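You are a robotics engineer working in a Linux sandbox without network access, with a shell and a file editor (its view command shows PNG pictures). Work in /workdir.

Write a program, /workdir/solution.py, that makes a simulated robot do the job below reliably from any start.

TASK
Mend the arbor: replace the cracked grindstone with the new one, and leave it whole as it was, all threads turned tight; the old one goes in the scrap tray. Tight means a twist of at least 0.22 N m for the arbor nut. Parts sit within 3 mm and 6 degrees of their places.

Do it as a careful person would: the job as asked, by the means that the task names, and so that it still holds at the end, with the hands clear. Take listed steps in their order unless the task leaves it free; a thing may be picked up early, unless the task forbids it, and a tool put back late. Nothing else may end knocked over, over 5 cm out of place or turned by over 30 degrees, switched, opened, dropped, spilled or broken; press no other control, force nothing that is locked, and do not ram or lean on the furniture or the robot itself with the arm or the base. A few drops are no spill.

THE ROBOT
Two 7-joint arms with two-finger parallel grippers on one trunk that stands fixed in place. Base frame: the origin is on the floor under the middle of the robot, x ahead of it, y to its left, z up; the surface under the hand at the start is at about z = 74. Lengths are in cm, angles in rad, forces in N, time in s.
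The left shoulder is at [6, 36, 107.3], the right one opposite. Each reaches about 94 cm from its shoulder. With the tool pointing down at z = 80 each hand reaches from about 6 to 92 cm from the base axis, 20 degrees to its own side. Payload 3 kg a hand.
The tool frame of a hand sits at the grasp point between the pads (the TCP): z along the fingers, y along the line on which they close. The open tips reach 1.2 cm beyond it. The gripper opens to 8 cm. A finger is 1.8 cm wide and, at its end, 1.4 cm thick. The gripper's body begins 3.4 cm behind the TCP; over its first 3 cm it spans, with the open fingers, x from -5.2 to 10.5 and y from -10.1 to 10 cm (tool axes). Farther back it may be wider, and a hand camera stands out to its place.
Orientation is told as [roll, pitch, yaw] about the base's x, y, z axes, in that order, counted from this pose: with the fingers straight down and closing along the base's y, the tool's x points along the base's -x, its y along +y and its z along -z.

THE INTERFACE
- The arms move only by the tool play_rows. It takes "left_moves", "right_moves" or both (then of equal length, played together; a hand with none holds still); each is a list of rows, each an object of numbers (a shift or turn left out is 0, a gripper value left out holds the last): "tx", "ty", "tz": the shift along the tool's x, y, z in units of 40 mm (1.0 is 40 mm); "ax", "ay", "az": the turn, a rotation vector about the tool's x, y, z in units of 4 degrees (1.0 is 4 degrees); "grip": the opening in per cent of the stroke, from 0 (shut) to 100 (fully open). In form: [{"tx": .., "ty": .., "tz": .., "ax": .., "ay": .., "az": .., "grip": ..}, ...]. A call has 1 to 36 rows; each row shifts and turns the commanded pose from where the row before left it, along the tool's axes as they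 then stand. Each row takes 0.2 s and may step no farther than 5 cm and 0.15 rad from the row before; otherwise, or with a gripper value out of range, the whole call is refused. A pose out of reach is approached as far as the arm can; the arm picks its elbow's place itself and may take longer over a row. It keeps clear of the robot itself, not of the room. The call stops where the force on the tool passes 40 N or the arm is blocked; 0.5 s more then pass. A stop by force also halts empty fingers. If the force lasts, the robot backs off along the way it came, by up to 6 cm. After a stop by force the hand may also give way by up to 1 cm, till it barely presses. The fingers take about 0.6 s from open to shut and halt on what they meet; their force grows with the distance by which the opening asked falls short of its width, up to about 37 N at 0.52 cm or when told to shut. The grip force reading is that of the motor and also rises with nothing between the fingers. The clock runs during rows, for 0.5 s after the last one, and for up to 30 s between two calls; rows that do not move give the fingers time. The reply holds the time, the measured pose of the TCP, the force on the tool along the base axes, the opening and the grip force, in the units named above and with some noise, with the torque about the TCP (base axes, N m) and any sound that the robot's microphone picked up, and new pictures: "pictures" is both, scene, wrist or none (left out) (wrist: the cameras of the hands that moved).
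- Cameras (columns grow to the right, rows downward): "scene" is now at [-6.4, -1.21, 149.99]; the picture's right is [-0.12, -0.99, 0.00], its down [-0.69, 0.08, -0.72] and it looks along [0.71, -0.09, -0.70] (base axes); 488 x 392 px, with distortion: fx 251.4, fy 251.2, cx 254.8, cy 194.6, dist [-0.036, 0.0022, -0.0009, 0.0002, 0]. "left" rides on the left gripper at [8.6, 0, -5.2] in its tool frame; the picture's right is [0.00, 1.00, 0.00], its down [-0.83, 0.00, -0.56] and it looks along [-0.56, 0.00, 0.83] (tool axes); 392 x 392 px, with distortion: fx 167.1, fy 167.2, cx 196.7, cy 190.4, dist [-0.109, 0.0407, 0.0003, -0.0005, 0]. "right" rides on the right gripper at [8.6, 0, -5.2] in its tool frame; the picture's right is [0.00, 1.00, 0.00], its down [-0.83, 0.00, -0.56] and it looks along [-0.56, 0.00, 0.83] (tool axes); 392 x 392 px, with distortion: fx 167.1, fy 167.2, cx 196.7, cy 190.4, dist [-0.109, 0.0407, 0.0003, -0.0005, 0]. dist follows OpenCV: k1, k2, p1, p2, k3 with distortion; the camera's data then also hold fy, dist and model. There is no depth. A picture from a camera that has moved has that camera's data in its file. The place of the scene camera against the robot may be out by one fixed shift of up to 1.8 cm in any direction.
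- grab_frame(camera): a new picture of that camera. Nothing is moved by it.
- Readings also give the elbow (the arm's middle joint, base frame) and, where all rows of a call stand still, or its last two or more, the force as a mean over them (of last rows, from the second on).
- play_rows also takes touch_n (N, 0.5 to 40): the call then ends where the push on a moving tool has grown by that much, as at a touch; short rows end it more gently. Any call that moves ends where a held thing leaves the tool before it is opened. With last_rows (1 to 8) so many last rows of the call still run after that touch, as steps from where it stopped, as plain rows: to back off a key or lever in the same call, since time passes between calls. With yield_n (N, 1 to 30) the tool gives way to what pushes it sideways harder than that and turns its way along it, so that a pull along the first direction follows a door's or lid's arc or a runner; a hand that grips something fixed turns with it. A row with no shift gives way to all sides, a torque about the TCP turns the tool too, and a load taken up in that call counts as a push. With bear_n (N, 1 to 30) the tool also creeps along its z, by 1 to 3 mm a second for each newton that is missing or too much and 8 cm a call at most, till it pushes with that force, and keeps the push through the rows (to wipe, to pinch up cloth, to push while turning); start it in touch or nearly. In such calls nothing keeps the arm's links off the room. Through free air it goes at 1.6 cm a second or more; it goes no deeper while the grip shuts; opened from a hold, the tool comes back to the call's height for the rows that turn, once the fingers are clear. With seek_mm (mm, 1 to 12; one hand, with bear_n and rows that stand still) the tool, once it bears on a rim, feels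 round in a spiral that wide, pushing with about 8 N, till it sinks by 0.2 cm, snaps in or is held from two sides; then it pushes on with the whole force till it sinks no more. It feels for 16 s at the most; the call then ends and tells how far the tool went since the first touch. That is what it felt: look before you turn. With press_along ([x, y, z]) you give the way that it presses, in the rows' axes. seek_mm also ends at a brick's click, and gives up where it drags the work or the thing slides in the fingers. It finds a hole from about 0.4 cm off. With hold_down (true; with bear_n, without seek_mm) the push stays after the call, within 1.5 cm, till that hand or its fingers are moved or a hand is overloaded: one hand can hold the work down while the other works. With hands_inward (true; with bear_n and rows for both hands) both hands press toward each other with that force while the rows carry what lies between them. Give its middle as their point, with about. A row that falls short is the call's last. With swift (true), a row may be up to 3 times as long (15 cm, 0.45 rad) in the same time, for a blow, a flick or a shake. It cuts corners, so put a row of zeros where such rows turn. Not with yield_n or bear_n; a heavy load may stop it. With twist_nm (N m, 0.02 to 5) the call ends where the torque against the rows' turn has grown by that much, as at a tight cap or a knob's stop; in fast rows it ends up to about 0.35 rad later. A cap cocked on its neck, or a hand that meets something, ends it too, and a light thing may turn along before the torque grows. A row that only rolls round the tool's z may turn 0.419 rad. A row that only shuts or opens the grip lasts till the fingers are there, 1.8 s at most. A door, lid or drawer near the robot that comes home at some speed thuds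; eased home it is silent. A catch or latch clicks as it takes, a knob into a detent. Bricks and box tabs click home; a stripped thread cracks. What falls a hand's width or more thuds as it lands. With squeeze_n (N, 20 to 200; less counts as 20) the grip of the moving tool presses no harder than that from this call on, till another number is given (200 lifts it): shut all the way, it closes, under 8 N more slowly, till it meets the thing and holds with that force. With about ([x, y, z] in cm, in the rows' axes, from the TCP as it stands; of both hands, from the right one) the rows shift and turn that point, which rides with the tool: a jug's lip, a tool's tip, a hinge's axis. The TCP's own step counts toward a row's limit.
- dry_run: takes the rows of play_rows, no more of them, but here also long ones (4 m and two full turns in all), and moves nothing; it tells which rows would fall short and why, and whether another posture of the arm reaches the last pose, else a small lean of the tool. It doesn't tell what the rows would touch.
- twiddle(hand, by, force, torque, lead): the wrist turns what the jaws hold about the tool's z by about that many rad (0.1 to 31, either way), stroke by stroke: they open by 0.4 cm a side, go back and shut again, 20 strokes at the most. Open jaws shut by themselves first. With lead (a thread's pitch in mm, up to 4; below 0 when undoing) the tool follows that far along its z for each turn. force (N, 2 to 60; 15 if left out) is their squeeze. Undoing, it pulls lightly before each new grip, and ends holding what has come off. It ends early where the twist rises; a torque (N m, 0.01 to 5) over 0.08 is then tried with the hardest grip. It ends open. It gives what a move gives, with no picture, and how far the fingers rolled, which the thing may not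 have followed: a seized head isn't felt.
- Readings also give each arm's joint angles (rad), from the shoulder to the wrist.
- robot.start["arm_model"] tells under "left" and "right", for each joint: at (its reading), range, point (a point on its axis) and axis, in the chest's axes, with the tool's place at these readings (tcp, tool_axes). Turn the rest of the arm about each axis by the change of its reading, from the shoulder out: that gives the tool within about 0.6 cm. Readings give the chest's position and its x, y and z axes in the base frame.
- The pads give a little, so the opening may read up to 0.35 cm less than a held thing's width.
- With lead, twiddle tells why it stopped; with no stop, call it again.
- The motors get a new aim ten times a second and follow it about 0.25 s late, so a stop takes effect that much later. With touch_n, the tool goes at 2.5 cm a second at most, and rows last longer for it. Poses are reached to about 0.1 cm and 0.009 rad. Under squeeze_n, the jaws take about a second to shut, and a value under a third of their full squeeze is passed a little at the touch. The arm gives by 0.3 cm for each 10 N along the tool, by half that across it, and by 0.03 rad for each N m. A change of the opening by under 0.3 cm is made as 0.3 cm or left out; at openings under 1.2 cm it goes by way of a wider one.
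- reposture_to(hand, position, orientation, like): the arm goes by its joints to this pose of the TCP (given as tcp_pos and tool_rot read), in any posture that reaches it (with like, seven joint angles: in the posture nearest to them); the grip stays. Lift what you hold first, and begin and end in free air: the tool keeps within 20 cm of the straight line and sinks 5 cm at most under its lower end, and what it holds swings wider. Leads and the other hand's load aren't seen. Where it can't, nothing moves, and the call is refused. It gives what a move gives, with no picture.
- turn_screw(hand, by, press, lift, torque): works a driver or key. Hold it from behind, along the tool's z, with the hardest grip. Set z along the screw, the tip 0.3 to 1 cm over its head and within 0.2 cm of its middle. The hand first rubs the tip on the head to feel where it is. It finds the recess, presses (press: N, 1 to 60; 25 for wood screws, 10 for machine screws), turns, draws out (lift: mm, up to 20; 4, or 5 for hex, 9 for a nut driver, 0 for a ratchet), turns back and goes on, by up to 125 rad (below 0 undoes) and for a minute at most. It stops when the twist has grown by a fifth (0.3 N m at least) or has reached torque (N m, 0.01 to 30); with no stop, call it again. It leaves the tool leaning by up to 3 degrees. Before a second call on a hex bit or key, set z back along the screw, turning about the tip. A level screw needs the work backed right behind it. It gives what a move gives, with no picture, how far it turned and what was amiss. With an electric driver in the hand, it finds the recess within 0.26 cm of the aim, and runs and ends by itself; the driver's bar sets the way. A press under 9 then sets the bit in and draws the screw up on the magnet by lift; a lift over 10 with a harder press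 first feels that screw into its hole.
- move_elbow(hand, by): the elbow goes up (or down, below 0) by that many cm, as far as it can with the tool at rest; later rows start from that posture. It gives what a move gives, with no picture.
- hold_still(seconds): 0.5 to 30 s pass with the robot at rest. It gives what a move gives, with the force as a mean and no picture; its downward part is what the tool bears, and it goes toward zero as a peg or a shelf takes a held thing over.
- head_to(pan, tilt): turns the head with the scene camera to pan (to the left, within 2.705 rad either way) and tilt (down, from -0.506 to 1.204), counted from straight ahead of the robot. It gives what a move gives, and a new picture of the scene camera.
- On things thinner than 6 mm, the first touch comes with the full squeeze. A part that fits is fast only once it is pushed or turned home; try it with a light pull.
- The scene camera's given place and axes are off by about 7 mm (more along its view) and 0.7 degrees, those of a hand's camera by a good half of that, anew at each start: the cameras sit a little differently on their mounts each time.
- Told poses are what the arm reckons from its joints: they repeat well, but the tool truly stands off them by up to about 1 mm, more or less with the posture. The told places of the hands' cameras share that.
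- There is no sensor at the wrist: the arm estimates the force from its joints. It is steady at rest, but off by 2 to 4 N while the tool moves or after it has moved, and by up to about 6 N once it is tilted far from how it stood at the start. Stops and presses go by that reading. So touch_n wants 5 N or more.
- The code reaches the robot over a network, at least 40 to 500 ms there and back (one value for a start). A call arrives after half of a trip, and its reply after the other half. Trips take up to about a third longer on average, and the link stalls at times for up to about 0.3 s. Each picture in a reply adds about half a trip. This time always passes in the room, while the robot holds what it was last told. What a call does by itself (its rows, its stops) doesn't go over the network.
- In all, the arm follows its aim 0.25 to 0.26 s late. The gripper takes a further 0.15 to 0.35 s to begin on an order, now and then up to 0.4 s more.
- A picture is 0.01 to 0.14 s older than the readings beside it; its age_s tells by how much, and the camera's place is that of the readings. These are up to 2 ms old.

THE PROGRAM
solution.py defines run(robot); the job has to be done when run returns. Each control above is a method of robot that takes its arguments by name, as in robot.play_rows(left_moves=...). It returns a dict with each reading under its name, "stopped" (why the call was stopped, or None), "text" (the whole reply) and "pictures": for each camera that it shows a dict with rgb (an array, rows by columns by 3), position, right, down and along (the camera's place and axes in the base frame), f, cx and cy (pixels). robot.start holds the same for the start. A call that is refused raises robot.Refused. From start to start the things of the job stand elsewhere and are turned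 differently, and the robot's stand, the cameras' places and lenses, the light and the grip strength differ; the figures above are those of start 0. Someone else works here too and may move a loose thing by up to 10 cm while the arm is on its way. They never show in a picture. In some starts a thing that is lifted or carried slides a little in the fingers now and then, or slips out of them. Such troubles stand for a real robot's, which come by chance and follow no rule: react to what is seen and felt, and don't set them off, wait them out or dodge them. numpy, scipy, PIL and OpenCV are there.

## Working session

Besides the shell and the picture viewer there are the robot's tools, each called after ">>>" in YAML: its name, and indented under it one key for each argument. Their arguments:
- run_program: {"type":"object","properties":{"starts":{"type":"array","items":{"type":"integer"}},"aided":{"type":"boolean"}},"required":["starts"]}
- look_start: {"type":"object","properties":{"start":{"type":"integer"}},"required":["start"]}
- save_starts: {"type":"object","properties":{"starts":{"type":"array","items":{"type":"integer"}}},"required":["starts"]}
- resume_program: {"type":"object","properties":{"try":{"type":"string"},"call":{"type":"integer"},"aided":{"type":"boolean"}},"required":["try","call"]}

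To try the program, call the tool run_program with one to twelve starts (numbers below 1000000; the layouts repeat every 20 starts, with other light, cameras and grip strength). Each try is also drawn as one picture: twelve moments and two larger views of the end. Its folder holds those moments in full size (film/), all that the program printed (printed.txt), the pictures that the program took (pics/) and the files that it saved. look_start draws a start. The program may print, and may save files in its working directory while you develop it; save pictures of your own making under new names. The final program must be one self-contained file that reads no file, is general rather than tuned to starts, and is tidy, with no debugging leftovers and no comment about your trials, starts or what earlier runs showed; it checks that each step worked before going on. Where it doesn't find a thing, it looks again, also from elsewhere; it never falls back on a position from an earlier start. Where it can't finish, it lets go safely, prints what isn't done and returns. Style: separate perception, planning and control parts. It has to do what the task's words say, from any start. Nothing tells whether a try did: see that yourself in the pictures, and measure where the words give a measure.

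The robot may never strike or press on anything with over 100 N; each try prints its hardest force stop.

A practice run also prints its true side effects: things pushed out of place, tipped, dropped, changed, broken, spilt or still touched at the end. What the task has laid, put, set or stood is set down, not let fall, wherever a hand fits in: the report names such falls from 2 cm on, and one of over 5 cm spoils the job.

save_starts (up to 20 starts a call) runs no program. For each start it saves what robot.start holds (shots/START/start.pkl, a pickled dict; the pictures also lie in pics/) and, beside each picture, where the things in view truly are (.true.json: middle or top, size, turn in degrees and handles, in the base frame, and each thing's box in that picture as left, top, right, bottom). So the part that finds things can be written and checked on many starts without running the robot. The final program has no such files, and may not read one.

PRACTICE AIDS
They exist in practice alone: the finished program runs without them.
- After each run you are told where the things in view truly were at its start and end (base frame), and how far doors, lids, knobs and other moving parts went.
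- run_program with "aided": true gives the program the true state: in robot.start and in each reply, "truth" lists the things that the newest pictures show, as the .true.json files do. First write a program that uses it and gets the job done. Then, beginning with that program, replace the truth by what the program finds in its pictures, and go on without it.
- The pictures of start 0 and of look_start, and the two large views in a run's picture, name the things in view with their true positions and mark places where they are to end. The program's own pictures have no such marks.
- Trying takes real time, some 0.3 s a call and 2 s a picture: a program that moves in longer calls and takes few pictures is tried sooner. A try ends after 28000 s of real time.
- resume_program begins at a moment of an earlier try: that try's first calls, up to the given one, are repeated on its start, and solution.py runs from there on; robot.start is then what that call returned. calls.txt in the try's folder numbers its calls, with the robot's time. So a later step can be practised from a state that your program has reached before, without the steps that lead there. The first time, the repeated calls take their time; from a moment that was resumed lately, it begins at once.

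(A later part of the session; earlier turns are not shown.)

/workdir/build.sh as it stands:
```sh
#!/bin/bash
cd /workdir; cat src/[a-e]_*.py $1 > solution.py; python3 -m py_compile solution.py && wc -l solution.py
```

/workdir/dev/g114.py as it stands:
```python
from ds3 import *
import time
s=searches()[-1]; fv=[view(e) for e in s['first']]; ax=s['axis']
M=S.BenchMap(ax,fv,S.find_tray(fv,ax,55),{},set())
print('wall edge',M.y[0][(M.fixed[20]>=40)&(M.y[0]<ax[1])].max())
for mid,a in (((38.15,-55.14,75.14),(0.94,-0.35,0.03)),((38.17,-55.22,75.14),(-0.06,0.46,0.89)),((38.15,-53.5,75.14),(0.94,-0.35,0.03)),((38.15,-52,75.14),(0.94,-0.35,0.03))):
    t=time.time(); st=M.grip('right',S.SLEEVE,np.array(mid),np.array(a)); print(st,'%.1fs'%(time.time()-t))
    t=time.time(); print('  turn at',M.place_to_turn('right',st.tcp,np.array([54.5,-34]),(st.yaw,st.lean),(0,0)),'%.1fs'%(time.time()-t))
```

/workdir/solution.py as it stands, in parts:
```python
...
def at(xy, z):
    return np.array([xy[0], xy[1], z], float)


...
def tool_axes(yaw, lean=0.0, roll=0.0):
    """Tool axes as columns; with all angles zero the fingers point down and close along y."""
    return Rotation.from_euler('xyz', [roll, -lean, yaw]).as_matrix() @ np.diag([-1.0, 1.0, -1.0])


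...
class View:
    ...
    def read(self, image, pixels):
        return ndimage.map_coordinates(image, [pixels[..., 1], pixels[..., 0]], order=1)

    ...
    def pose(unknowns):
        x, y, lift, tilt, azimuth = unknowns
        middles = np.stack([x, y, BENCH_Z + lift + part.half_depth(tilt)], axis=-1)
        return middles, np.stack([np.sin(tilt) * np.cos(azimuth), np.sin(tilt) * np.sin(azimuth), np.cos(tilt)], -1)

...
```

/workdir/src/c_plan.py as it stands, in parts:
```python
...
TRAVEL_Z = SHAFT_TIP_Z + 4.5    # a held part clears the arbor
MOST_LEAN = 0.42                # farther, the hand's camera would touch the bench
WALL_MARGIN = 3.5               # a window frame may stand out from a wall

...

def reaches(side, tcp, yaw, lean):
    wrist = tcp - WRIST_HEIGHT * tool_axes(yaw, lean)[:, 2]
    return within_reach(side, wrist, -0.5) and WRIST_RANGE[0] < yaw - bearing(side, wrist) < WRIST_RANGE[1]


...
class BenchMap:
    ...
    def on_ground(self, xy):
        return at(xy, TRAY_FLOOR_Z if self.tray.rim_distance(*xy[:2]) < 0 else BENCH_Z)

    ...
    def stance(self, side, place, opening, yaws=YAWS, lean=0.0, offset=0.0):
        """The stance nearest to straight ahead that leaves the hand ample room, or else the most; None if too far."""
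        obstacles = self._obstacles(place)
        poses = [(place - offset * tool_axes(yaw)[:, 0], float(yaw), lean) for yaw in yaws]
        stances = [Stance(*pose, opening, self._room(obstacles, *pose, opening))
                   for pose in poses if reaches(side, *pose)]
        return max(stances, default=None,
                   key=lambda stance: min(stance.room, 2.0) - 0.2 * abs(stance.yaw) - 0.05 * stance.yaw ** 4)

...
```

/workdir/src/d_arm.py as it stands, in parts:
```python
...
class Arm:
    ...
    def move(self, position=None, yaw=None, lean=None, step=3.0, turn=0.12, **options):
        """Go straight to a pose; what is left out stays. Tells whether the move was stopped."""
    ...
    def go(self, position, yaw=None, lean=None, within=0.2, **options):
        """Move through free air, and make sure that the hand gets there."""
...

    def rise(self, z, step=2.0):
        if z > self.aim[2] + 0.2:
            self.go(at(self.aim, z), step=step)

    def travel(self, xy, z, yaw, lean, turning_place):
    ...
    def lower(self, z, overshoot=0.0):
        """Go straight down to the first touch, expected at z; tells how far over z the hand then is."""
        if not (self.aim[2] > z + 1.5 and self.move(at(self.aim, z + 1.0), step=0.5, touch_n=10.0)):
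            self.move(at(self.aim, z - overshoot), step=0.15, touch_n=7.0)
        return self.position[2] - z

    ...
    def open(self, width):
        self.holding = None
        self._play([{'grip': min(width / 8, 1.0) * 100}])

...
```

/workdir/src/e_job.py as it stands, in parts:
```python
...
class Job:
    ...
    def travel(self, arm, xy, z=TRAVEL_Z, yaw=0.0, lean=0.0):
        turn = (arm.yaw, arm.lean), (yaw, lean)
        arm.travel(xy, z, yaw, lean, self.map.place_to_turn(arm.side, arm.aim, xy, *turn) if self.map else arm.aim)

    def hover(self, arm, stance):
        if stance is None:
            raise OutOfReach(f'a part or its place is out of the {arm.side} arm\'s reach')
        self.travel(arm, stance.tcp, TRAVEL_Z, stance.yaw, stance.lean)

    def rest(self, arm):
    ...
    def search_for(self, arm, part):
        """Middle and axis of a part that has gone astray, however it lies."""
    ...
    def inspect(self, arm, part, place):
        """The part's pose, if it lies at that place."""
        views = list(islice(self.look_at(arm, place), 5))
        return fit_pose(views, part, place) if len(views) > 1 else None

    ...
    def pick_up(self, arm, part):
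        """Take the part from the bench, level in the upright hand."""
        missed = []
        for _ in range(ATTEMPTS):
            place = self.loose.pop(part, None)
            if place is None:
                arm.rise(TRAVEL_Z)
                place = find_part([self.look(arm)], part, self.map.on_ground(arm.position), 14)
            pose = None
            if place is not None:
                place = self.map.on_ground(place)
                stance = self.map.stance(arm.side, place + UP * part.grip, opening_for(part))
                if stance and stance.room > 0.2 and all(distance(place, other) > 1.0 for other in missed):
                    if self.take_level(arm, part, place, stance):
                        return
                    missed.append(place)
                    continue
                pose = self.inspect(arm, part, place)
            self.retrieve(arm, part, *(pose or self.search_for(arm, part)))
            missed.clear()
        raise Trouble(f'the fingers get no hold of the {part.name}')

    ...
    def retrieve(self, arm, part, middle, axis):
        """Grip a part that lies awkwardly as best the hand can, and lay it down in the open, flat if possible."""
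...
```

>>> resume_program:
  try: "049_start114"
  call: 156
  aided: true

```text
start 114: the program ran to its end; ended at 699 s after 178 calls; force stops 1, the hardest at 40 N; side effects: none; picture: runs/052_start114/film.png
truly, at the start (base frame, cm): new grindstone middle [47.3, -13.4, 75.2], turned -152.0 degrees; steel flange middle [56.5, -16.0, 83.8], turned -90.0 degrees; spacer sleeve middle [56.5, -16.0, 85.0], turned -90.0 degrees; arbor nut middle [56.5, -16.0, 86.4], turned -90.0 degrees; cracked grindstone middle [56.5, -16.0, 82.1], turned -90.0 degrees; arbor tray top [47.3, 1.4, 74.4], turned -76.0 degrees; dressing stick middle [64.5, 23.5, 74.8], turned -4.0 degrees; polish bar middle [49.0, 23.5, 74.8], turned 3.0 degrees; leaflet middle [83.7, -4.9, 87.3], turned -103.0 degrees; scrap tray middle [47.3, 1.4, 75.5], turned -76.0 degrees; brown mailer right inner wall middle [49.7, 35.6, 74.1], turned to 0.0 degrees (shut 90.0, open 0.0); brown mailer right wall top middle [49.7, 39.5, 74.1], turned to 0.0 degrees (shut 90.0, open 0.0); brown mailer right back ear middle [59.1, 44.9, 74.1], turned to 0.0 degrees (shut 90.0, open 0.0); brown mailer right outer wall middle [49.7, 43.5, 74.1], turned to -0.0 degrees (shut 90.0, open 0.0); brown mailer right lid wing middle [68.7, 45.6, 74.1], turned to 0.0 degrees (shut 90.0, open 0.0)
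truly, at the end (base frame, cm): new grindstone middle [47.3, -13.4, 75.2], turned -152.0 degrees; steel flange middle [56.5, -16.0, 83.9], turned -90.0 degrees; spacer sleeve middle [38.1, -55.2, 75.1], turned -111.0 degrees; arbor nut middle [56.5, -31.5, 74.7], turned -65.0 degrees; cracked grindstone middle [56.5, -16.0, 82.2], turned -90.0 degrees; arbor tray top [47.3, 1.4, 74.4], turned -76.0 degrees; brown mailer front wall middle [40.2, 57.0, 74.1], turned to -0.0 degrees (shut 90.0, open 0.0); brown mailer middle [49.7, 57.0, 74.1], turned -90.0 degrees; brown mailer right front ear middle [40.3, 44.9, 74.1], turned to -0.0 degrees (shut 90.0, open 0.0); brown mailer right outer wall middle [49.7, 43.5, 74.1], turned to -0.0 degrees (shut 90.0, open 0.0); brown mailer left front ear middle [40.3, 69.2, 74.1], turned to -0.0 degrees (shut 90.0, open 0.0); brown mailer right wall top middle [49.7, 39.5, 74.1], turned to 0.0 degrees (shut 90.0, open 0.0); brown mailer left outer wall middle [49.7, 70.5, 74.1], turned to -0.0 degrees (shut 90.0, open 0.0); brown mailer back wall middle [59.3, 57.0, 74.1], turned to -0.0 degrees (shut 90.0, open 0.0); brown mailer right back ear middle [59.1, 44.9, 74.1], turned to 0.0 degrees (shut 90.0, open 0.0); brown mailer right inner wall middle [49.7, 35.6, 74.1], turned to 0.0 degrees (shut 90.0, open 0.0)
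truly, parts that move: brown mailer right inner wall turns from 90 (shut) to 0 (open) degrees: 0 at the start, 0 to 0 on the way, 0 at the end; brown mailer right wall top turns from 90 (shut) to 0 (open) degrees: 0 at the start, 0 to 0 on the way, 0 at the end; brown mailer right back ear turns from 90 (shut) to 0 (open) degrees: 0 at the start, 0 to 0 on the way, 0 at the end; brown mailer right outer wall turns from 90 (shut) to 0 (open) degrees: -0 at the start, -0 to -0 on the way, -0 at the end; brown mailer right lid wing turns from 90 (shut) to 0 (open) degrees: 0 at the start, 0 to 0 on the way, 0 at the end; brown mailer right front ear turns from 90 (shut) to 0 (open) degrees: -0 at the start, -0 to -0 on the way, -0 at the end; brown mailer front wall turns from 90 (shut) to 0 (open) degrees: -0 at the start, -0 to -0 on the way, -0 at the end; brown mailer back wall turns from 90 (shut) to 0 (open) degrees: -0 at the start, -0 to -0 on the way, -0 at the end
Stopped: something keeps the hand from the spacer sleeve. Not done: take off the spacer sleeve; take off the steel flange; lay the cracked grindstone in the scrap tray; put on the new grindstone; put on the steel flange; put on the spacer sleeve; put on the arbor nut and turn it tight; see that the cracked grindstone is still in the scrap tray; take the hands away.
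```

```bash
cd /workdir; d=$(ls -d runs/*_start114 | tail -1); echo $d; grep -v " hover \| de \|newcomers\|fit_pose.*None" $d/notes.txt | tail -n +6 | head -24 | cut -c1-170; ./build.sh
```

```text
runs/052_start114
172    fit_pose spacer sleeve [ 37.95 -55.53  74.77] -> [[ 38.23 -55.13  75.28],[0.   0.47 0.88]]
172 ## truth [([38.1, -55.2, 75.1], 90, -111.0)] Stance[ 38.15 -54.03  75.8 ] yaw -1.5 lean 0.42 open 3.6 room 0.3
172 > retrieve right spacer sleeve [ 38.23 -55.13  75.28] [0.   0.47 0.88]
176    STOP stopped in row 26 (right hand): the force on the tool passed its limit at 40 N (the readin [38.1, -54.08, 79.5]
176    lower 75.80 -> 3.70
176 !! Trouble something keeps the hand from the spacer sleeve in retrieve [('right', array([ 38.1 , -54.08,  79.5 ]), 3.56, 'stopped in row 26 (right hand): the force on
178 strokes
178 END twist grasp []
178 END 698.6 elbow [-42.6] cpu 57.411325381
1158 solution.py
```

```bash
cd /workdir; python3 - <<'E'
def sub(p,a,b):
    s=open(p).read(); assert s.count(a)==1,(p,a,s.count(a)); open(p,'w').write(s.replace(a,b))
C,D,E='src/c_plan.py','src/d_arm.py','src/e_job.py'
sub(C,"WALL_MARGIN = 3.5 ","WALL_MARGIN = 4.0 ")
sub(C,'''def reaches(side, tcp, yaw, lean):
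''','''def along_tool(tcp, yaw, lean, z):
    """The point at that height on the line along which the fingers point."""
    way = tool_axes(yaw, lean)[:, 2]
    return tcp + way * (z - tcp[2]) / way[2]


def reaches(side, tcp, yaw, lean):
''')
sub(C,'''                   for pose in poses if reaches(side, *pose)]
''','''                   for pose in poses if reaches(side, *pose) and reaches(side, along_tool(*pose, TRAVEL_Z), *pose[1:])]
''')
sub(D,'''    def rise(self, z, step=2.0):
        if z > self.aim[2] + 0.2:
            self.go(at(self.aim, z), step=step)
''','''    def _at_height(self, z):
        return along_tool(self.aim, self.yaw, self.lean, z)

    def rise(self, z, step=2.0):
        if z > self.aim[2] + 0.2:
            self.go(self._at_height(z), step=step)
''')
sub(D,'''        """Go straight down to the first touch, expected at z; tells how far over z the hand then is."""
        if not (self.aim[2] > z + 1.5 and self.move(at(self.aim, z + 1.0), step=0.5, touch_n=10.0)):
            self.move(at(self.aim, z - overshoot), step=0.15, touch_n=7.0)
''','''        """Go down along the fingers to the first touch, expected at z; tells how far over z the hand then is."""
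        if not (self.aim[2] > z + 1.5 and self.move(self._at_height(z + 1.0), step=0.5, touch_n=10.0)):
            self.move(self._at_height(z - overshoot), step=0.15, touch_n=7.0)
''')
sub(E,'''        self.travel(arm, stance.tcp, TRAVEL_Z, stance.yaw, stance.lean)
''','''        self.travel(arm, along_tool(stance.tcp, stance.yaw, stance.lean, TRAVEL_Z), TRAVEL_Z, stance.yaw, stance.lean)
''')
E
./build.sh; awk 'length>120' solution.py; (cd dev; python3 g114.py); ./build.sh dev/r114.py
```

```text
1167 solution.py
wall edge -55.57042688427127
Stance(tcp=array([ 38.3999223 , -54.06876761,  75.67149511]), yaw=-1.7999999999999994, lean=0.42, opening=3.2, room=-0.6748519479017654) 0.3s
  turn at [ 48.05996892 -42.02750704] 0.0s
Stance(tcp=array([ 38.09218908, -54.12275551,  75.66744342]), yaw=-1.4999999999999991, lean=0.42, opening=3.6, room=-0.5558620124197924) 0.4s
  turn at [ 54.5 -34. ] 0.0s
Stance(tcp=array([ 38.28632126, -52.91569142,  75.67149511]), yaw=-1.7999999999999994, lean=0.42, opening=3.2, room=0.22317930414098308) 0.1s
  turn at [ 46.39316063 -43.45784571] 0.0s
Stance(tcp=array([ 38.15      , -52.        ,  75.67149511]), yaw=-1.7999999999999994, lean=0.42, opening=3.2, room=0.9513731659320585) 0.0s
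  turn at [ 46.325 -43.   ] 0.1s
1273 solution.py
```

>>> resume_program:
  try: "049_start114"
  call: 156
  aided: true

```text
start 114: the program ran to its end; ended at 1410 s after 527 calls; force stops 0; side effects: none; picture: runs/053_start114/film.png
truly, at the start (base frame, cm): new grindstone middle [47.3, -13.4, 75.2], turned -152.0 degrees; steel flange middle [56.5, -16.0, 83.8], turned -90.0 degrees; spacer sleeve middle [56.5, -16.0, 85.0], turned -90.0 degrees; arbor nut middle [56.5, -16.0, 86.4], turned -90.0 degrees; cracked grindstone middle [56.5, -16.0, 82.1], turned -90.0 degrees; arbor tray top [47.3, 1.4, 74.4], turned -76.0 degrees; dressing stick middle [64.5, 23.5, 74.8], turned -4.0 degrees; polish bar middle [49.0, 23.5, 74.8], turned 3.0 degrees; leaflet middle [83.7, -4.9, 87.3], turned -103.0 degrees; scrap tray middle [47.3, 1.4, 75.5], turned -76.0 degrees; brown mailer right inner wall middle [49.7, 35.6, 74.1], turned to 0.0 degrees (shut 90.0, open 0.0); brown mailer right wall top middle [49.7, 39.5, 74.1], turned to 0.0 degrees (shut 90.0, open 0.0); brown mailer right back ear middle [59.1, 44.9, 74.1], turned to 0.0 degrees (shut 90.0, open 0.0); brown mailer right outer wall middle [49.7, 43.5, 74.1], turned to -0.0 degrees (shut 90.0, open 0.0); brown mailer right lid wing middle [68.7, 45.6, 74.1], turned to 0.0 degrees (shut 90.0, open 0.0)
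truly, at the end (base frame, cm): new grindstone middle [47.3, -13.4, 75.2], turned -152.0 degrees; steel flange middle [56.5, -16.0, 83.9], turned -90.0 degrees; spacer sleeve middle [38.4, -56.1, 75.1], turned -123.0 degrees; arbor nut middle [56.5, -31.5, 74.7], turned -65.0 degrees; cracked grindstone middle [56.5, -16.0, 82.2], turned -90.0 degrees; arbor tray top [47.3, 1.4, 74.4], turned -76.0 degrees; brown mailer front wall middle [40.2, 57.0, 74.1], turned to -0.0 degrees (shut 90.0, open 0.0); brown mailer middle [49.7, 57.0, 74.1], turned -90.0 degrees; brown mailer right front ear middle [40.3, 44.9, 74.1], turned to -0.0 degrees (shut 90.0, open 0.0); brown mailer right outer wall middle [49.7, 43.5, 74.1], turned to -0.0 degrees (shut 90.0, open 0.0); brown mailer left front ear middle [40.3, 69.2, 74.1], turned to -0.0 degrees (shut 90.0, open 0.0); brown mailer right wall top middle [49.7, 39.5, 74.1], turned to 0.0 degrees (shut 90.0, open 0.0); brown mailer left outer wall middle [49.7, 70.5, 74.1], turned to -0.0 degrees (shut 90.0, open 0.0); brown mailer back wall middle [59.3, 57.0, 74.1], turned to -0.0 degrees (shut 90.0, open 0.0); brown mailer right back ear middle [59.1, 44.9, 74.1], turned to 0.0 degrees (shut 90.0, open 0.0); brown mailer right inner wall middle [49.7, 35.6, 74.1], turned to 0.0 degrees (shut 90.0, open 0.0)
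truly, parts that move: brown mailer right inner wall turns from 90 (shut) to 0 (open) degrees: 0 at the start, 0 to 0 on the way, 0 at the end; brown mailer right wall top turns from 90 (shut) to 0 (open) degrees: 0 at the start, 0 to 0 on the way, 0 at the end; brown mailer right back ear turns from 90 (shut) to 0 (open) degrees: 0 at the start, 0 to 0 on the way, 0 at the end; brown mailer right outer wall turns from 90 (shut) to 0 (open) degrees: -0 at the start, -0 to -0 on the way, -0 at the end; brown mailer right lid wing turns from 90 (shut) to 0 (open) degrees: 0 at the start, 0 to 0 on the way, 0 at the end; brown mailer right front ear turns from 90 (shut) to 0 (open) degrees: -0 at the start, -0 to -0 on the way, -0 at the end; brown mailer front wall turns from 90 (shut) to 0 (open) degrees: -0 at the start, -0 to -0 on the way, -0 at the end; brown mailer back wall turns from 90 (shut) to 0 (open) degrees: -0 at the start, -0 to -0 on the way, -0 at the end
Stopped: there is no room for the hand at the spacer sleeve. Not done: take off the spacer sleeve; take off the steel flange; lay the cracked grindstone in the scrap tray; put on the new grindstone; put on the steel flange; put on the spacer sleeve; put on the arbor nut and turn it tight; see that the cracked grindstone is still in the scrap tray; take the hands away.
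```

```bash
cd /workdir; d=$(ls -d runs/*_start114 | tail -1); echo $d; grep -v " hover \| de \|newcomers\|fit_pose.*None" $d/notes.txt | tail -n +6 | head -24 | cut -c1-170; ./build.sh
```

```text
runs/053_start114
178    fit_pose spacer sleeve [ 37.95 -55.53  74.77] -> [[ 38.08 -55.16  75.12],[ 0.93 -0.36  0.  ]]
178 ## truth [([38.1, -55.2, 75.1], 90, -111.0)] Stance[ 38.33 -54.09  75.67] yaw -1.8 lean 0.42 open 3.2 room -0.4
178 > retrieve right spacer sleeve [ 38.08 -55.16  75.12] [ 0.93 -0.36  0.  ]
182    lower 75.67 -> 1.53
184    close_on spacer sleeve False gap 0.00 -> False
188    find_part spacer sleeve [ 40.06 -47.33  74.  ] 14 -> None
188 > search_for right spacer sleeve
373    fit_pose spacer sleeve [ 37.95 -55.53  74.77] -> [[ 38.15 -55.16  75.16],[-0.05  0.49  0.87]]
373 ## truth [([38.1, -55.2, 75.1], 90, -111.0)] Stance[ 38.07 -54.07  75.66] yaw -1.5 lean 0.42 open 3.6 room -0.1
373 > retrieve right spacer sleeve [ 38.15 -55.16  75.16] [-0.05  0.49  0.87]
378    lower 75.66 -> 0.86
380    close_on spacer sleeve False gap 0.00 -> False
384    find_part spacer sleeve [ 37.67 -46.94  74.  ] 14 -> None
384 > search_for right spacer sleeve
526    fit_pose spacer sleeve [ 38.45 -56.03  74.77] -> [[ 38.39 -56.04  75.17],[ 0.85 -0.52  0.09]]
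526 ## truth [([38.4, -56.1, 75.1], 90, -123.0)] Stance[ 38.78 -55.01  76.22] yaw 1.2 lean -0.42 open 3.2 room -1.9
526 > retrieve right spacer sleeve [ 38.39 -56.04  75.17] [ 0.85 -0.52  0.09]
526 !! Trouble there is no room for the hand at the spacer sleeve in retrieve [('right', array([ 38.5 , -44.87,  91.09]), 3.6, None), ('left', array([ 41.98,  55.01, 110.
527 strokes
527 END twist grasp []
527 END 1410.0 elbow [-43.72] cpu 162.455011885
1167 solution.py
```

```bash
cd /workdir; python3 - <<'E'
def sub(p,a,b):
    s=open(p).read(); assert s.count(a)==1,(p,a,s.count(a)); open(p,'w').write(s.replace(a,b))
E='src/e_job.py'
sub(E,"        missed = []\n","        missed, last_seen = [], None\n")
sub(E,"""            pose = None
            if place is not None:
                place = self.map.on_ground(place)
""","""            if place is not None:
                last_seen = place = self.map.on_ground(place)
""")
sub(E,"""                pose = self.inspect(arm, part, place)
            self.retrieve(arm, part, *(pose or self.search_for(arm, part)))
""","""            pose = None if last_seen is None else self.inspect(arm, part, last_seen)
            last_seen, axis = pose or self.search_for(arm, part)
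            self.retrieve(arm, part, last_seen, axis)
""")
E
sed -n '/def pick_up/,/def take_level/p' src/e_job.py; ./build.sh "dev/trace.py dev/inject.py"
```

```text
    def pick_up(self, arm, part):
        """Take the part from the bench, level in the upright hand."""
        missed, last_seen = [], None
        for _ in range(ATTEMPTS):
            place = self.loose.pop(part, None)
            if place is None:
                arm.rise(TRAVEL_Z)
                place = find_part([self.look(arm)], part, self.map.on_ground(arm.position), 14)
            if place is not None:
                last_seen = place = self.map.on_ground(place)
                stance = self.map.stance(arm.side, place + UP * part.grip, opening_for(part))
                if stance and stance.room > 0.2 and all(distance(place, other) > 1.0 for other in missed):
                    if self.take_level(arm, part, place, stance):
                        return
                    missed.append(place)
                    continue
            pose = None if last_seen is None else self.inspect(arm, part, last_seen)
            last_seen, axis = pose or self.search_for(arm, part)
            self.retrieve(arm, part, last_seen, axis)
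            missed.clear()
        raise Trouble(f'the fingers get no hold of the {part.name}')

    def take_level(self, arm, part, place, stance):
1291 solution.py
```

>>> run_program:
  starts: [21,22,28,31,36,59]
  aided: true

```text
start 21: the program ran to its end; ended at 1378 s after 632 calls; force stops 0; side effects: arbor nut was dropped, not set down; arbor flange1 was dropped, not set down; picture: runs/054_start21/film.png
truly, at the start (base frame, cm): new grindstone middle [52.0, -25.6, 75.2], turned -51.0 degrees; steel flange middle [66.5, -11.0, 83.8], turned -90.0 degrees; arbor nut middle [66.5, -11.0, 86.4], turned -90.0 degrees; cracked grindstone middle [66.5, -11.0, 82.1], turned -90.0 degrees; arbor tray top [62.3, 5.1, 74.4], turned -86.0 degrees; polish bar middle [59.0, 28.5, 74.8], turned 3.0 degrees; scrap tray middle [62.3, 5.1, 75.5], turned -86.0 degrees; dressing stick middle [74.5, 28.5, 74.8], turned -4.0 degrees
truly, at the end (base frame, cm): new grindstone middle [66.6, -11.0, 82.1], turned 50.0 degrees; steel flange middle [66.5, -11.1, 83.8], turned 105.0 degrees; spacer sleeve middle [66.5, -10.9, 85.0], turned -120.0 degrees; arbor nut middle [66.5, -11.0, 86.4], turned -142.0 degrees; cracked grindstone middle [62.1, 6.3, 75.6], turned 167.0 degrees; arbor tray top [62.1, 6.1, 74.4], turned -87.0 degrees; brown mailer right front ear middle [50.3, 49.9, 74.1], turned to -0.0 degrees (shut 90.0, open 0.0); brown mailer front wall middle [50.2, 62.0, 74.1], turned to -0.0 degrees (shut 90.0, open 0.0); brown mailer right outer wall middle [59.8, 48.5, 74.1], turned to -0.0 degrees (shut 90.0, open 0.0); brown mailer middle [59.8, 62.0, 74.1], turned -90.0 degrees; brown mailer right wall top middle [59.8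, 44.5, 74.1], turned to 0.0 degrees (shut 90.0, open 0.0); brown mailer left front ear middle [50.3, 74.1, 74.1], turned to -0.0 degrees (shut 90.0, open 0.0); brown mailer right inner wall middle [59.8, 40.6, 74.1], turned to 0.0 degrees (shut 90.0, open 0.0); brown mailer left outer wall middle [59.8, 75.5, 74.1], turned to -0.0 degrees (shut 90.0, open 0.0)
truly, parts that move: brown mailer right inner wall turns from 90 (shut) to 0 (open) degrees: 0 at the start, 0 to 0 on the way, 0 at the end; brown mailer right wall top turns from 90 (shut) to 0 (open) degrees: 0 at the start, 0 to 0 on the way, 0 at the end; brown mailer right front ear turns from 90 (shut) to 0 (open) degrees: -0 at the start, -0 to -0 on the way, -0 at the end; brown mailer right outer wall turns from 90 (shut) to 0 (open) degrees: -0 at the start, -0 to -0 on the way, -0 at the end; brown mailer front wall turns from 90 (shut) to 0 (open) degrees: -0 at the start, -0 to -0 on the way, -0 at the end; brown mailer left front ear turns from 90 (shut) to 0 (open) degrees: -0 at the start, -0 to -0 on the way, -0 at the end; brown mailer left outer wall turns from 90 (shut) to 0 (open) degrees: -0 at the start, -0 to -0 on the way, -0 at the end
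The arbor nut slipped from the fingers and is fetched again.
The spacer sleeve slipped from the fingers and is fetched again.
The steel flange slipped from the fingers and is fetched again.
The cracked grindstone slipped from the fingers and is fetched again.
The new grindstone slipped from the fingers and is fetched again.
The steel flange slipped from the fingers and is fetched again.
The spacer sleeve slipped from the fingers and is fetched again.
The arbor nut slipped from the fingers and is fetched again.
The arbor is mended.

start 22: the program ran to its end; ended at 1447 s after 771 calls; force stops 1, the hardest at 112 N; side effects: arbor nut was dropped, not set down; arbor flange1 was dropped, not set down; picture: runs/054_start22/film.png
truly, at the start (base frame, cm): new grindstone middle [60.7, -36.8, 75.2], turned -76.0 degrees; steel flange middle [71.5, -16.0, 83.8], turned -90.0 degrees; spacer sleeve middle [71.5, -16.0, 85.0], turned -90.0 degrees; arbor nut middle [71.5, -16.0, 86.4], turned -90.0 degrees; cracked grindstone middle [71.5, -16.0, 82.1], turned -90.0 degrees; arbor tray top [60.0, -3.7, 74.4], turned -68.0 degrees
truly, at the end (base frame, cm): new grindstone middle [71.5, -16.0, 82.1], turned -160.0 degrees; steel flange middle [71.6, -16.0, 83.8], turned -43.0 degrees; arbor nut middle [71.5, -16.0, 86.4], turned -163.0 degrees; cracked grindstone middle [58.6, -1.2, 75.6], turned 66.0 degrees; arbor tray top [58.3, -1.2, 74.4], turned -57.0 degrees; brown mailer front wall middle [55.2, 57.0, 74.1], turned to -0.0 degrees (shut 90.0, open 0.0); brown mailer right front ear middle [55.3, 44.9, 74.1], turned to -0.0 degrees (shut 90.0, open 0.0); brown mailer left front ear middle [55.3, 69.2, 74.1], turned to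 -0.0 degrees (shut 90.0, open 0.0); brown mailer middle [64.7, 57.0, 74.1], turned -90.0 degrees; brown mailer right outer wall middle [64.7, 43.5, 74.1], turned to -0.0 degrees (shut 90.0, open 0.0)
truly, parts that move: brown mailer right front ear turns from 90 (shut) to 0 (open) degrees: -0 at the start, -0 to -0 on the way, -0 at the end; brown mailer front wall turns from 90 (shut) to 0 (open) degrees: -0 at the start, -0 to -0 on the way, -0 at the end; brown mailer left front ear turns from 90 (shut) to 0 (open) degrees: -0 at the start, -0 to -0 on the way, -0 at the end; brown mailer right outer wall turns from 90 (shut) to 0 (open) degrees: -0 at the start, -0 to -0 on the way, -0 at the end; brown mailer right inner wall turns from 90 (shut) to 0 (open) degrees: 0 at the start, 0 to 0 on the way, 0 at the end; brown mailer right wall top turns from 90 (shut) to 0 (open) degrees: 0 at the start, 0 to 0 on the way, 0 at the end; brown mailer right back ear turns from 90 (shut) to 0 (open) degrees: 0 at the start, 0 to 0 on the way, 0 at the end
The arbor nut slipped from the fingers and is fetched again.
The spacer sleeve slipped from the fingers and is fetched again.
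The steel flange slipped from the fingers and is fetched again.
The cracked grindstone slipped from the fingers and is fetched again.
The new grindstone slipped from the fingers and is fetched again.
The steel flange slipped from the fingers and is fetched again.
The spacer sleeve slipped from the fingers and is fetched again.
The arbor nut slipped from the fingers and is fetched again.
The arbor is mended.

start 28: the program ran to its end; ended at 1822 s after 786 calls; force stops 0; side effects: arbor nut was dropped, not set down; arbor flange1 was dropped, not set down; picture: runs/054_start28/film.png
truly, at the start (base frame, cm): new grindstone middle [60.2, -17.8, 75.2], turned -120.0 degrees; steel flange middle [76.5, -11.0, 83.8], turned -90.0 degrees; arbor nut middle [76.5, -11.0, 86.4], turned -90.0 degrees; cracked grindstone middle [76.5, -11.0, 82.1], turned -90.0 degrees; arbor tray top [61.6, -4.3, 74.4], turned -98.0 degrees; scrap tray middle [61.6, -4.3, 75.5], turned -98.0 degrees; polish bar middle [69.0, 28.5, 74.8], turned 3.0 degrees
truly, at the end (base frame, cm): new grindstone middle [76.4, -11.0, 82.1], turned 14.0 degrees; steel flange middle [76.5, -11.0, 83.8], turned -52.0 degrees; spacer sleeve middle [76.4, -11.0, 85.0], turned -132.0 degrees; arbor nut middle [76.5, -11.0, 86.4], turned 169.0 degrees; cracked grindstone middle [60.9, -4.2, 75.6], turned -109.0 degrees; arbor tray top [60.4, -4.0, 74.4], turned -102.0 degrees; brown mailer right front ear middle [60.3, 49.9, 74.1], turned to -0.0 degrees (shut 90.0, open 0.0); brown mailer front wall middle [60.2, 62.0, 74.1], turned to -0.0 degrees (shut 90.0, open 0.0); brown mailer left front ear middle [60.3, 74.2, 74.1], turned to -0.0 degrees (shut 90.0, open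 0.0)
truly, parts that move: brown mailer right inner wall turns from 90 (shut) to 0 (open) degrees: 0 at the start, 0 to 0 on the way, 0 at the end; brown mailer right front ear turns from 90 (shut) to 0 (open) degrees: -0 at the start, -0 to -0 on the way, -0 at the end; brown mailer right wall top turns from 90 (shut) to 0 (open) degrees: 0 at the start, 0 to 0 on the way, 0 at the end; brown mailer right outer wall turns from 90 (shut) to 0 (open) degrees: -0 at the start, -0 to -0 on the way, -0 at the end; brown mailer front wall turns from 90 (shut) to 0 (open) degrees: -0 at the start, -0 to -0 on the way, -0 at the end; brown mailer left front ear turns from 90 (shut) to 0 (open) degrees: -0 at the start, -0 to -0 on the way, -0 at the end
The arbor nut slipped from the fingers and is fetched again.
The arbor nut slipped from the fingers and is fetched again.
The arbor nut slipped from the fingers and is fetched again.
The spacer sleeve slipped from the fingers and is fetched again.
The steel flange slipped from the fingers and is fetched again.
The cracked grindstone slipped from the fingers and is fetched again.
The new grindstone slipped from the fingers and is fetched again.
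The steel flange slipped from the fingers and is fetched again.
The spacer sleeve slipped from the fingers and is fetched again.
The arbor nut slipped from the fingers and is fetched again.
The arbor is mended.

start 31: the program ran to its end; ended at 347 s after 185 calls; force stops 0; side effects: none; picture: runs/054_start31/film.png
truly, at the start (base frame, cm): new grindstone middle [44.1, -32.2, 75.2], turned 71.0 degrees; steel flange middle [46.5, -11.0, 83.8], turned -90.0 degrees; spacer sleeve middle [46.5, -11.0, 85.0], turned -90.0 degrees; arbor nut middle [46.5, -11.0, 86.4], turned -90.0 degrees; cracked grindstone middle [46.5, -11.0, 82.1], turned -90.0 degrees; arbor tray top [41.7, 10.4, 74.4], turned -60.0 degrees; leaflet middle [64.5, -8.2, 87.3], turned -93.0 degrees; scrap tray middle [41.7, 10.4, 75.5], turned -60.0 degrees; dressing stick middle [54.5, 28.5, 74.8], turned -4.0 degrees; polish bar middle [39.0, 28.5, 74.8], turned 3.0 degrees
truly, at the end (base frame, cm): new grindstone middle [44.1, -32.2, 75.2], turned 71.0 degrees; steel flange middle [46.5, -11.0, 83.9], turned -90.0 degrees; spacer sleeve middle [46.5, -11.0, 85.0], turned -90.0 degrees; arbor nut middle [35.8, -22.0, 74.7], turned 147.0 degrees; cracked grindstone middle [46.5, -11.0, 82.2], turned -90.0 degrees; arbor tray top [41.2, 11.6, 74.4], turned -57.0 degrees; leaflet middle [64.6, -8.3, 87.3], turned -94.0 degrees; brown mailer right outer wall middle [39.7, 48.5, 74.1], turned to -0.0 degrees (shut 90.0, open 0.0); brown mailer middle [39.7, 62.0, 74.1], turned -90.0 degrees; brown mailer right back ear middle [49.1, 49.9, 74.1], turned to 0.0 degrees (shut 90.0, open 0.0); brown mailer back wall middle [49.3, 62.0, 74.1], turned to -0.0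 degrees (shut 90.0, open 0.0); brown mailer right wall top middle [39.7, 44.5, 74.1], turned to 0.0 degrees (shut 90.0, open 0.0); scrap tray middle [41.2, 11.6, 75.5], turned -57.0 degrees; brown mailer right front ear middle [30.3, 49.9, 74.1], turned to -0.0 degrees (shut 90.0, open 0.0); brown mailer front wall middle [30.2, 62.0, 74.1], turned to -0.0 degrees (shut 90.0, open 0.0); brown mailer right inner wall middle [39.7, 40.6, 74.1], turned to 0.0 degrees (shut 90.0, open 0.0)
truly, parts that move: brown mailer right inner wall turns from 90 (shut) to 0 (open) degrees: 0 at the start, 0 to 0 on the way, 0 at the end; brown mailer right wall top turns from 90 (shut) to 0 (open) degrees: 0 at the start, 0 to 0 on the way, 0 at the end; brown mailer right back ear turns from 90 (shut) to 0 (open) degrees: 0 at the start, 0 to 0 on the way, 0 at the end; brown mailer right outer wall turns from 90 (shut) to 0 (open) degrees: -0 at the start, -0 to -0 on the way, -0 at the end; brown mailer right lid wing turns from 90 (shut) to 0 (open) degrees: 0 at the start, 0 to 0 on the way, 0 at the end; brown mailer right front ear turns from 90 (shut) to 0 (open) degrees: -0 at the start, -0 to -0 on the way, -0 at the end; brown mailer back wall turns from 90 (shut) to 0 (open) degrees: -0 at the start, -0 to -0 on the way, -0 at the end; brown mailer front wall turns from 90 (shut) to 0 (open) degrees: -0 at the start, -0 to -0 on the way, -0 at the end
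The arbor nut slipped from the fingers and is fetched again.
Stopped: the right arm does not reach [ 28.6 -22.   91.1]. Not done: take off the arbor nut; take off the spacer sleeve; take off the steel flange; lay the cracked grindstone in the scrap tray; put on the new grindstone; put on the steel flange; put on the spacer sleeve; put on the arbor nut and turn it tight; see that the cracked grindstone is still in the scrap tray; take the hands away.

start 36: the program ran to its end; ended at 1608 s after 853 calls; force stops 0; side effects: arbor nut was dropped, not set down; arbor flange1 was dropped, not set down; picture: runs/054_start36/film.png
truly, at the start (base frame, cm): new grindstone middle [60.2, -22.6, 75.2], turned -78.0 degrees; steel flange middle [66.5, -11.0, 83.8], turned -90.0 degrees; spacer sleeve middle [66.5, -11.0, 85.0], turned -90.0 degrees; arbor nut middle [66.5, -11.0, 86.4], turned -90.0 degrees; cracked grindstone middle [66.5, -11.0, 82.1], turned -90.0 degrees; arbor tray top [67.2, 7.0, 74.4], turned -98.0 degrees; polish bar middle [59.0, 28.5, 74.8], turned 3.0 degrees; scrap tray middle [67.2, 7.0, 75.5], turned -98.0 degrees; dressing stick middle [74.5, 28.5, 74.8], turned -4.0 degrees
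truly, at the end (base frame, cm): new grindstone middle [66.5, -11.0, 82.1], turned -82.0 degrees; steel flange middle [66.6, -10.9, 83.8], turned -68.0 degrees; spacer sleeve middle [66.6, -11.0, 85.0], turned -74.0 degrees; arbor nut middle [66.5, -11.0, 86.4], turned 171.0 degrees; cracked grindstone middle [67.4, 7.2, 75.6], turned -23.0 degrees; arbor tray top [67.2, 7.1, 74.4], turned -97.0 degrees; brown mailer right front ear middle [50.3, 49.9, 74.1], turned to -0.0 degrees (shut 90.0, open 0.0); brown mailer front wall middle [50.2, 62.0, 74.1], turned to -0.0 degrees (shut 90.0, open 0.0); brown mailer right outer wall middle [59.8, 48.5, 74.1], turned to -0.0 degrees (shut 90.0, open 0.0); brown mailer middle [59.8, 62.0, 74.1], turned -90.0 degrees; brown mailer right wall top middle [59.8, 44.5, 74.1], turned to 0.0 degrees (shut 90.0, open 0.0); brown mailer left front ear middle [50.3, 74.1, 74.1], turned to -0.0 degrees (shut 90.0, open 0.0); brown mailer right inner wall middle [59.8, 40.6, 74.1], turned to 0.0 degrees (shut 90.0, open 0.0); brown mailer left outer wall middle [59.8, 75.5, 74.1], turned to -0.0 degrees (shut 90.0, open 0.0)
truly, parts that move: brown mailer right inner wall turns from 90 (shut) to 0 (open) degrees: 0 at the start, 0 to 0 on the way, 0 at the end; brown mailer right wall top turns from 90 (shut) to 0 (open) degrees: 0 at the start, 0 to 0 on the way, 0 at the end; brown mailer right front ear turns from 90 (shut) to 0 (open) degrees: -0 at the start, -0 to -0 on the way, -0 at the end; brown mailer right outer wall turns from 90 (shut) to 0 (open) degrees: -0 at the start, -0 to -0 on the way, -0 at the end; brown mailer front wall turns from 90 (shut) to 0 (open) degrees: -0 at the start, -0 to -0 on the way, -0 at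 the end; brown mailer left front ear turns from 90 (shut) to 0 (open) degrees: -0 at the start, -0 to -0 on the way, -0 at the end; brown mailer left outer wall turns from 90 (shut) to 0 (open) degrees: -0 at the start, -0 to -0 on the way, -0 at the end
The arbor nut slipped from the fingers and is fetched again.
The spacer sleeve slipped from the fingers and is fetched again.
The steel flange slipped from the fingers and is fetched again.
The steel flange slipped from the fingers and is fetched again.
The cracked grindstone slipped from the fingers and is fetched again.
The cracked grindstone slipped from the fingers and is fetched again.
The new grindstone slipped from the fingers and is fetched again.
The steel flange slipped from the fingers and is fetched again.
The spacer sleeve slipped from the fingers and is fetched again.
The spacer sleeve slipped from the fingers and is fetched again.
The arbor nut slipped from the fingers and is fetched again.
The arbor is mended.

start 59: the program ran to its end; ended at 1480 s after 724 calls; force stops 0; side effects: arbor nut was dropped, not set down; arbor flange1 was dropped, not set down; picture: runs/054_start59/film.png
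truly, at the start (base frame, cm): new grindstone middle [62.5, -23.4, 75.2], turned -42.0 degrees; steel flange middle [66.5, -11.0, 83.8], turned -90.0 degrees; arbor nut middle [66.5, -11.0, 86.4], turned -90.0 degrees; cracked grindstone middle [66.5, -11.0, 82.1], turned -90.0 degrees; arbor tray top [60.8, 3.8, 74.4], turned -58.0 degrees; scrap tray middle [60.8, 3.8, 75.5], turned -58.0 degrees; polish bar middle [59.0, 28.5, 74.8], turned 3.0 degrees
truly, at the end (base frame, cm): new grindstone middle [66.4, -11.0, 82.1], turned -46.0 degrees; steel flange middle [66.5, -11.0, 83.8], turned -6.0 degrees; spacer sleeve middle [66.4, -11.0, 85.0], turned -123.0 degrees; arbor nut middle [66.5, -11.0, 86.4], turned -31.0 degrees; cracked grindstone middle [60.2, 5.0, 75.6], turned -66.0 degrees; arbor tray top [59.8, 5.7, 74.4], turned -57.0 degrees; brown mailer right front ear middle [50.3, 49.9, 74.1], turned to -0.0 degrees (shut 90.0, open 0.0); brown mailer front wall middle [50.2, 62.0, 74.1], turned to -0.0 degrees (shut 90.0, open 0.0); brown mailer right outer wall middle [59.7, 48.5, 74.1], turned to -0.0 degrees (shut 90.0, open 0.0); brown mailer middle [59.7, 62.0, 74.1], turned -90.0 degrees; brown mailer right wall top middle [59.7, 44.5, 74.1], turned to 0.0 degrees (shut 90.0, open 0.0); brown mailer left front ear middle [50.3, 74.2, 74.1], turned to -0.0 degrees (shut 90.0, open 0.0); brown mailer right inner wall middle [59.7, 40.6, 74.1], turned to 0.0 degrees (shut 90.0, open 0.0); brown mailer left outer wall middle [59.7, 75.5, 74.1], turned to -0.0 degrees (shut 90.0, open 0.0)
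truly, parts that move: brown mailer right inner wall turns from 90 (shut) to 0 (open) degrees: 0 at the start, 0 to 0 on the way, 0 at the end; brown mailer right wall top turns from 90 (shut) to 0 (open) degrees: 0 at the start, 0 to 0 on the way, 0 at the end; brown mailer right front ear turns from 90 (shut) to 0 (open) degrees: -0 at the start, -0 to -0 on the way, -0 at the end; brown mailer right outer wall turns from 90 (shut) to 0 (open) degrees: -0 at the start, -0 to -0 on the way, -0 at the end; brown mailer front wall turns from 90 (shut) to 0 (open) degrees: -0 at the start, -0 to -0 on the way, -0 at the end; brown mailer left front ear turns from 90 (shut) to 0 (open) degrees: -0 at the start, -0 to -0 on the way, -0 at the end; brown mailer left outer wall turns from 90 (shut) to 0 (open) degrees: -0 at the start, -0 to -0 on the way, -0 at the end
The arbor nut slipped from the fingers and is fetched again.
The spacer sleeve slipped from the fingers and is fetched again.
The steel flange slipped from the fingers and is fetched again.
The cracked grindstone slipped from the fingers and is fetched again.
The new grindstone slipped from the fingers and is fetched again.
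The steel flange slipped from the fingers and is fetched again.
The spacer sleeve slipped from the fingers and is fetched again.
The arbor nut slipped from the fingers and is fetched again.
The arbor is mended.
```

```bash
cd /workdir; ./build.sh; grep -B9 -A9 "STOP.*limit" runs/054_start22/notes.txt | cut -c1-210; echo ------; tail -16 runs/054_start31/notes.txt | cut -c1-210; echo; grep -h "STOP" runs/054_*/notes.txt | cut -c1-150
```

```text
1167 solution.py
315    hover right Stance[ 74.51 -15.58  91.1 ] yaw 0.0 lean 0.00 open 8.0 room 3.7 -> None
317    hover right Stance[69.51 -9.58 91.1 ] yaw 0.0 lean 0.00 open 8.0 room 3.5 -> None
319    hover right Stance[ 62.51 -15.58  91.1 ] yaw 0.0 lean 0.00 open 8.0 room 8.3 -> None
320    de 1.81 [ 66.89 -15.53   0.08   0.31  -3.01]
320    fit_pose steel flange [ 67.51 -15.58  74.  ] -> [[ 66.89 -15.53  75.09],[-0.31 -0.04  0.95]]
320 ## truth [([66.9, -15.6, 75.0], 18)] rel [-4.65  0.47] Stance[ 66.29 -15.53  75.73] yaw 0.0 lean 0.42 open 5.2 room 0.4
320 > retrieve right steel flange [ 66.89 -15.53  75.09] [-0.31 -0.04  0.95]
322    hover right Stance[ 66.29 -15.53  75.73] yaw 0.0 lean 0.42 open 5.2 room 0.4 -> None
325    lower 75.73 -> 0.64
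327    STOP stopped in row 1 (right hand): the force on the tool passed its limit at 112 N (the readin [65.94, -15.43, 76.64]
328    close_on steel flange False gap 0.00 -> False
331    find_part steel flange [ 59.32 -15.45  74.  ] 14 -> [ 67.07 -16.28  74.  ]
333    hover right Stance[ 68.07 -16.28  91.1 ] yaw 0.0 lean 0.00 open 8.0 room 3.9 -> None
335    hover right Stance[ 69.07 -22.28  91.1 ] yaw 0.0 lean 0.00 open 8.0 room 3.6 -> None
337    hover right Stance[ 74.07 -16.28  91.1 ] yaw 0.0 lean 0.00 open 8.0 room 3.5 -> None
339    hover right Stance[ 69.07 -10.28  91.1 ] yaw 0.0 lean 0.00 open 8.0 room 3.5 -> None
341    hover right Stance[ 62.07 -16.28  91.1 ] yaw 0.0 lean 0.00 open 8.0 room 8.7 -> None
342    de 1.81 [ 66.54 -16.25   0.05   0.34  -3.12]
342    fit_pose steel flange [ 67.07 -16.28  74.  ] -> [[ 66.54 -16.25  75.11],[-0.34 -0.01  0.94]]
------
156 ## truth [([53.8, 4.6, 74.7], 0)] rel [ 7.47 15.57] Stance[52.92  4.27 75.67] yaw 0.3 lean 0.42 open 4.8 room 0.4
156 > retrieve right arbor nut [53.97  4.6  74.77] [-0.  0.  1.]
158    hover right Stance[52.92  4.27 75.67] yaw 0.3 lean 0.42 open 4.8 room 0.4 -> None
161    lower 75.67 -> 0.14
162    close_on arbor nut False gap 3.30 -> True
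167    hover right Stance[ 35.59 -21.98  75.4 ] yaw 0.0 lean 0.00 open 4.4 room 4.4 -> None
168    is_bare [ 35.59 -21.98  74.  ] 2.70 -> True
172 !! Trouble the right arm does not reach [ 28.6 -22.   91.1] in hover [('right', array([ 34.91, -21.86,  91.11]), 3.3, None), ('left', array([ 41.97,  54.97, 110.07]), 8.0, None)]
176    hover right Stance[ 35.09 -21.98  75.4 ] yaw 0.0 lean 0.00 open 4.4 room 4.8 -> None
177    is_bare [ 35.09 -21.98  74.  ] 2.70 -> True
180    lower 75.40 -> 0.75
183    find_part arbor nut [ 35.09 -21.98  74.  ] 4 -> [ 35.87 -21.98  74.  ]
183    lay right arbor nut [ 35.09 -21.98  74.  ] -> True
185 strokes
185 END twist grasp []
185 END 347.2 elbow [-36.11] cpu 8.643460406

353    STOP stopped in row 3 (right hand): it sank and bears again, or is held from two sides; the com [66.54, -11.03, 83.2]
398    STOP stopped in row 3 (right hand): it sank and bears again, or is held from two sides; the com [66.43, -11.06, 84.8]
327    STOP stopped in row 1 (right hand): the force on the tool passed its limit at 112 N (the readin [65.94, -15.43, 76.64]
498    STOP stopped in row 3 (right hand): it sank and bears again, or is held from two sides; the com [71.48, -16.08, 83.59]
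579    STOP stopped in row 3 (right hand): it sank and bears again, or is held from two sides; the com [71.42, -16.07, 85.74]
627    STOP stopped in row 3 (right hand): it sank and bears again, or is held from two sides; the com [71.49, -16.03, 87.89]
161    STOP stopped in row 8 (right hand): the held thing left the tool; the commanded pose is now the [76.88, -26.52, 91.08]
174    STOP stopped in row 4 (right hand): the held thing left the tool; the commanded pose is now the [75.37, -28.05, 82.43]
630    STOP stopped in row 3 (right hand): it sank and bears again, or is held from two sides; the com [76.53, -10.95, 87.94]
217    STOP stopped in row 5 (right hand): the held thing left the tool; the commanded pose is now the [66.35, -11.01, 87.61]
347    STOP stopped in row 4 (right hand): the held thing left the tool; the commanded pose is now the [66.79, 6.89, 84.18]
546    STOP stopped in row 4 (right hand): the held thing left the tool; the commanded pose is now the [65.97, -13.74, 91.08]
710    STOP stopped in row 3 (right hand): it sank and bears again, or is held from two sides; the com [66.5, -11.02, 87.89]
345    STOP stopped in row 25 (right hand): the arm was blocked (forearm on something outside); the co [51.21, -29.44, 80.53]
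579    STOP stopped in row 3 (right hand): it sank and bears again, or is held from two sides; the com [66.55, -11.0, 87.91]
```

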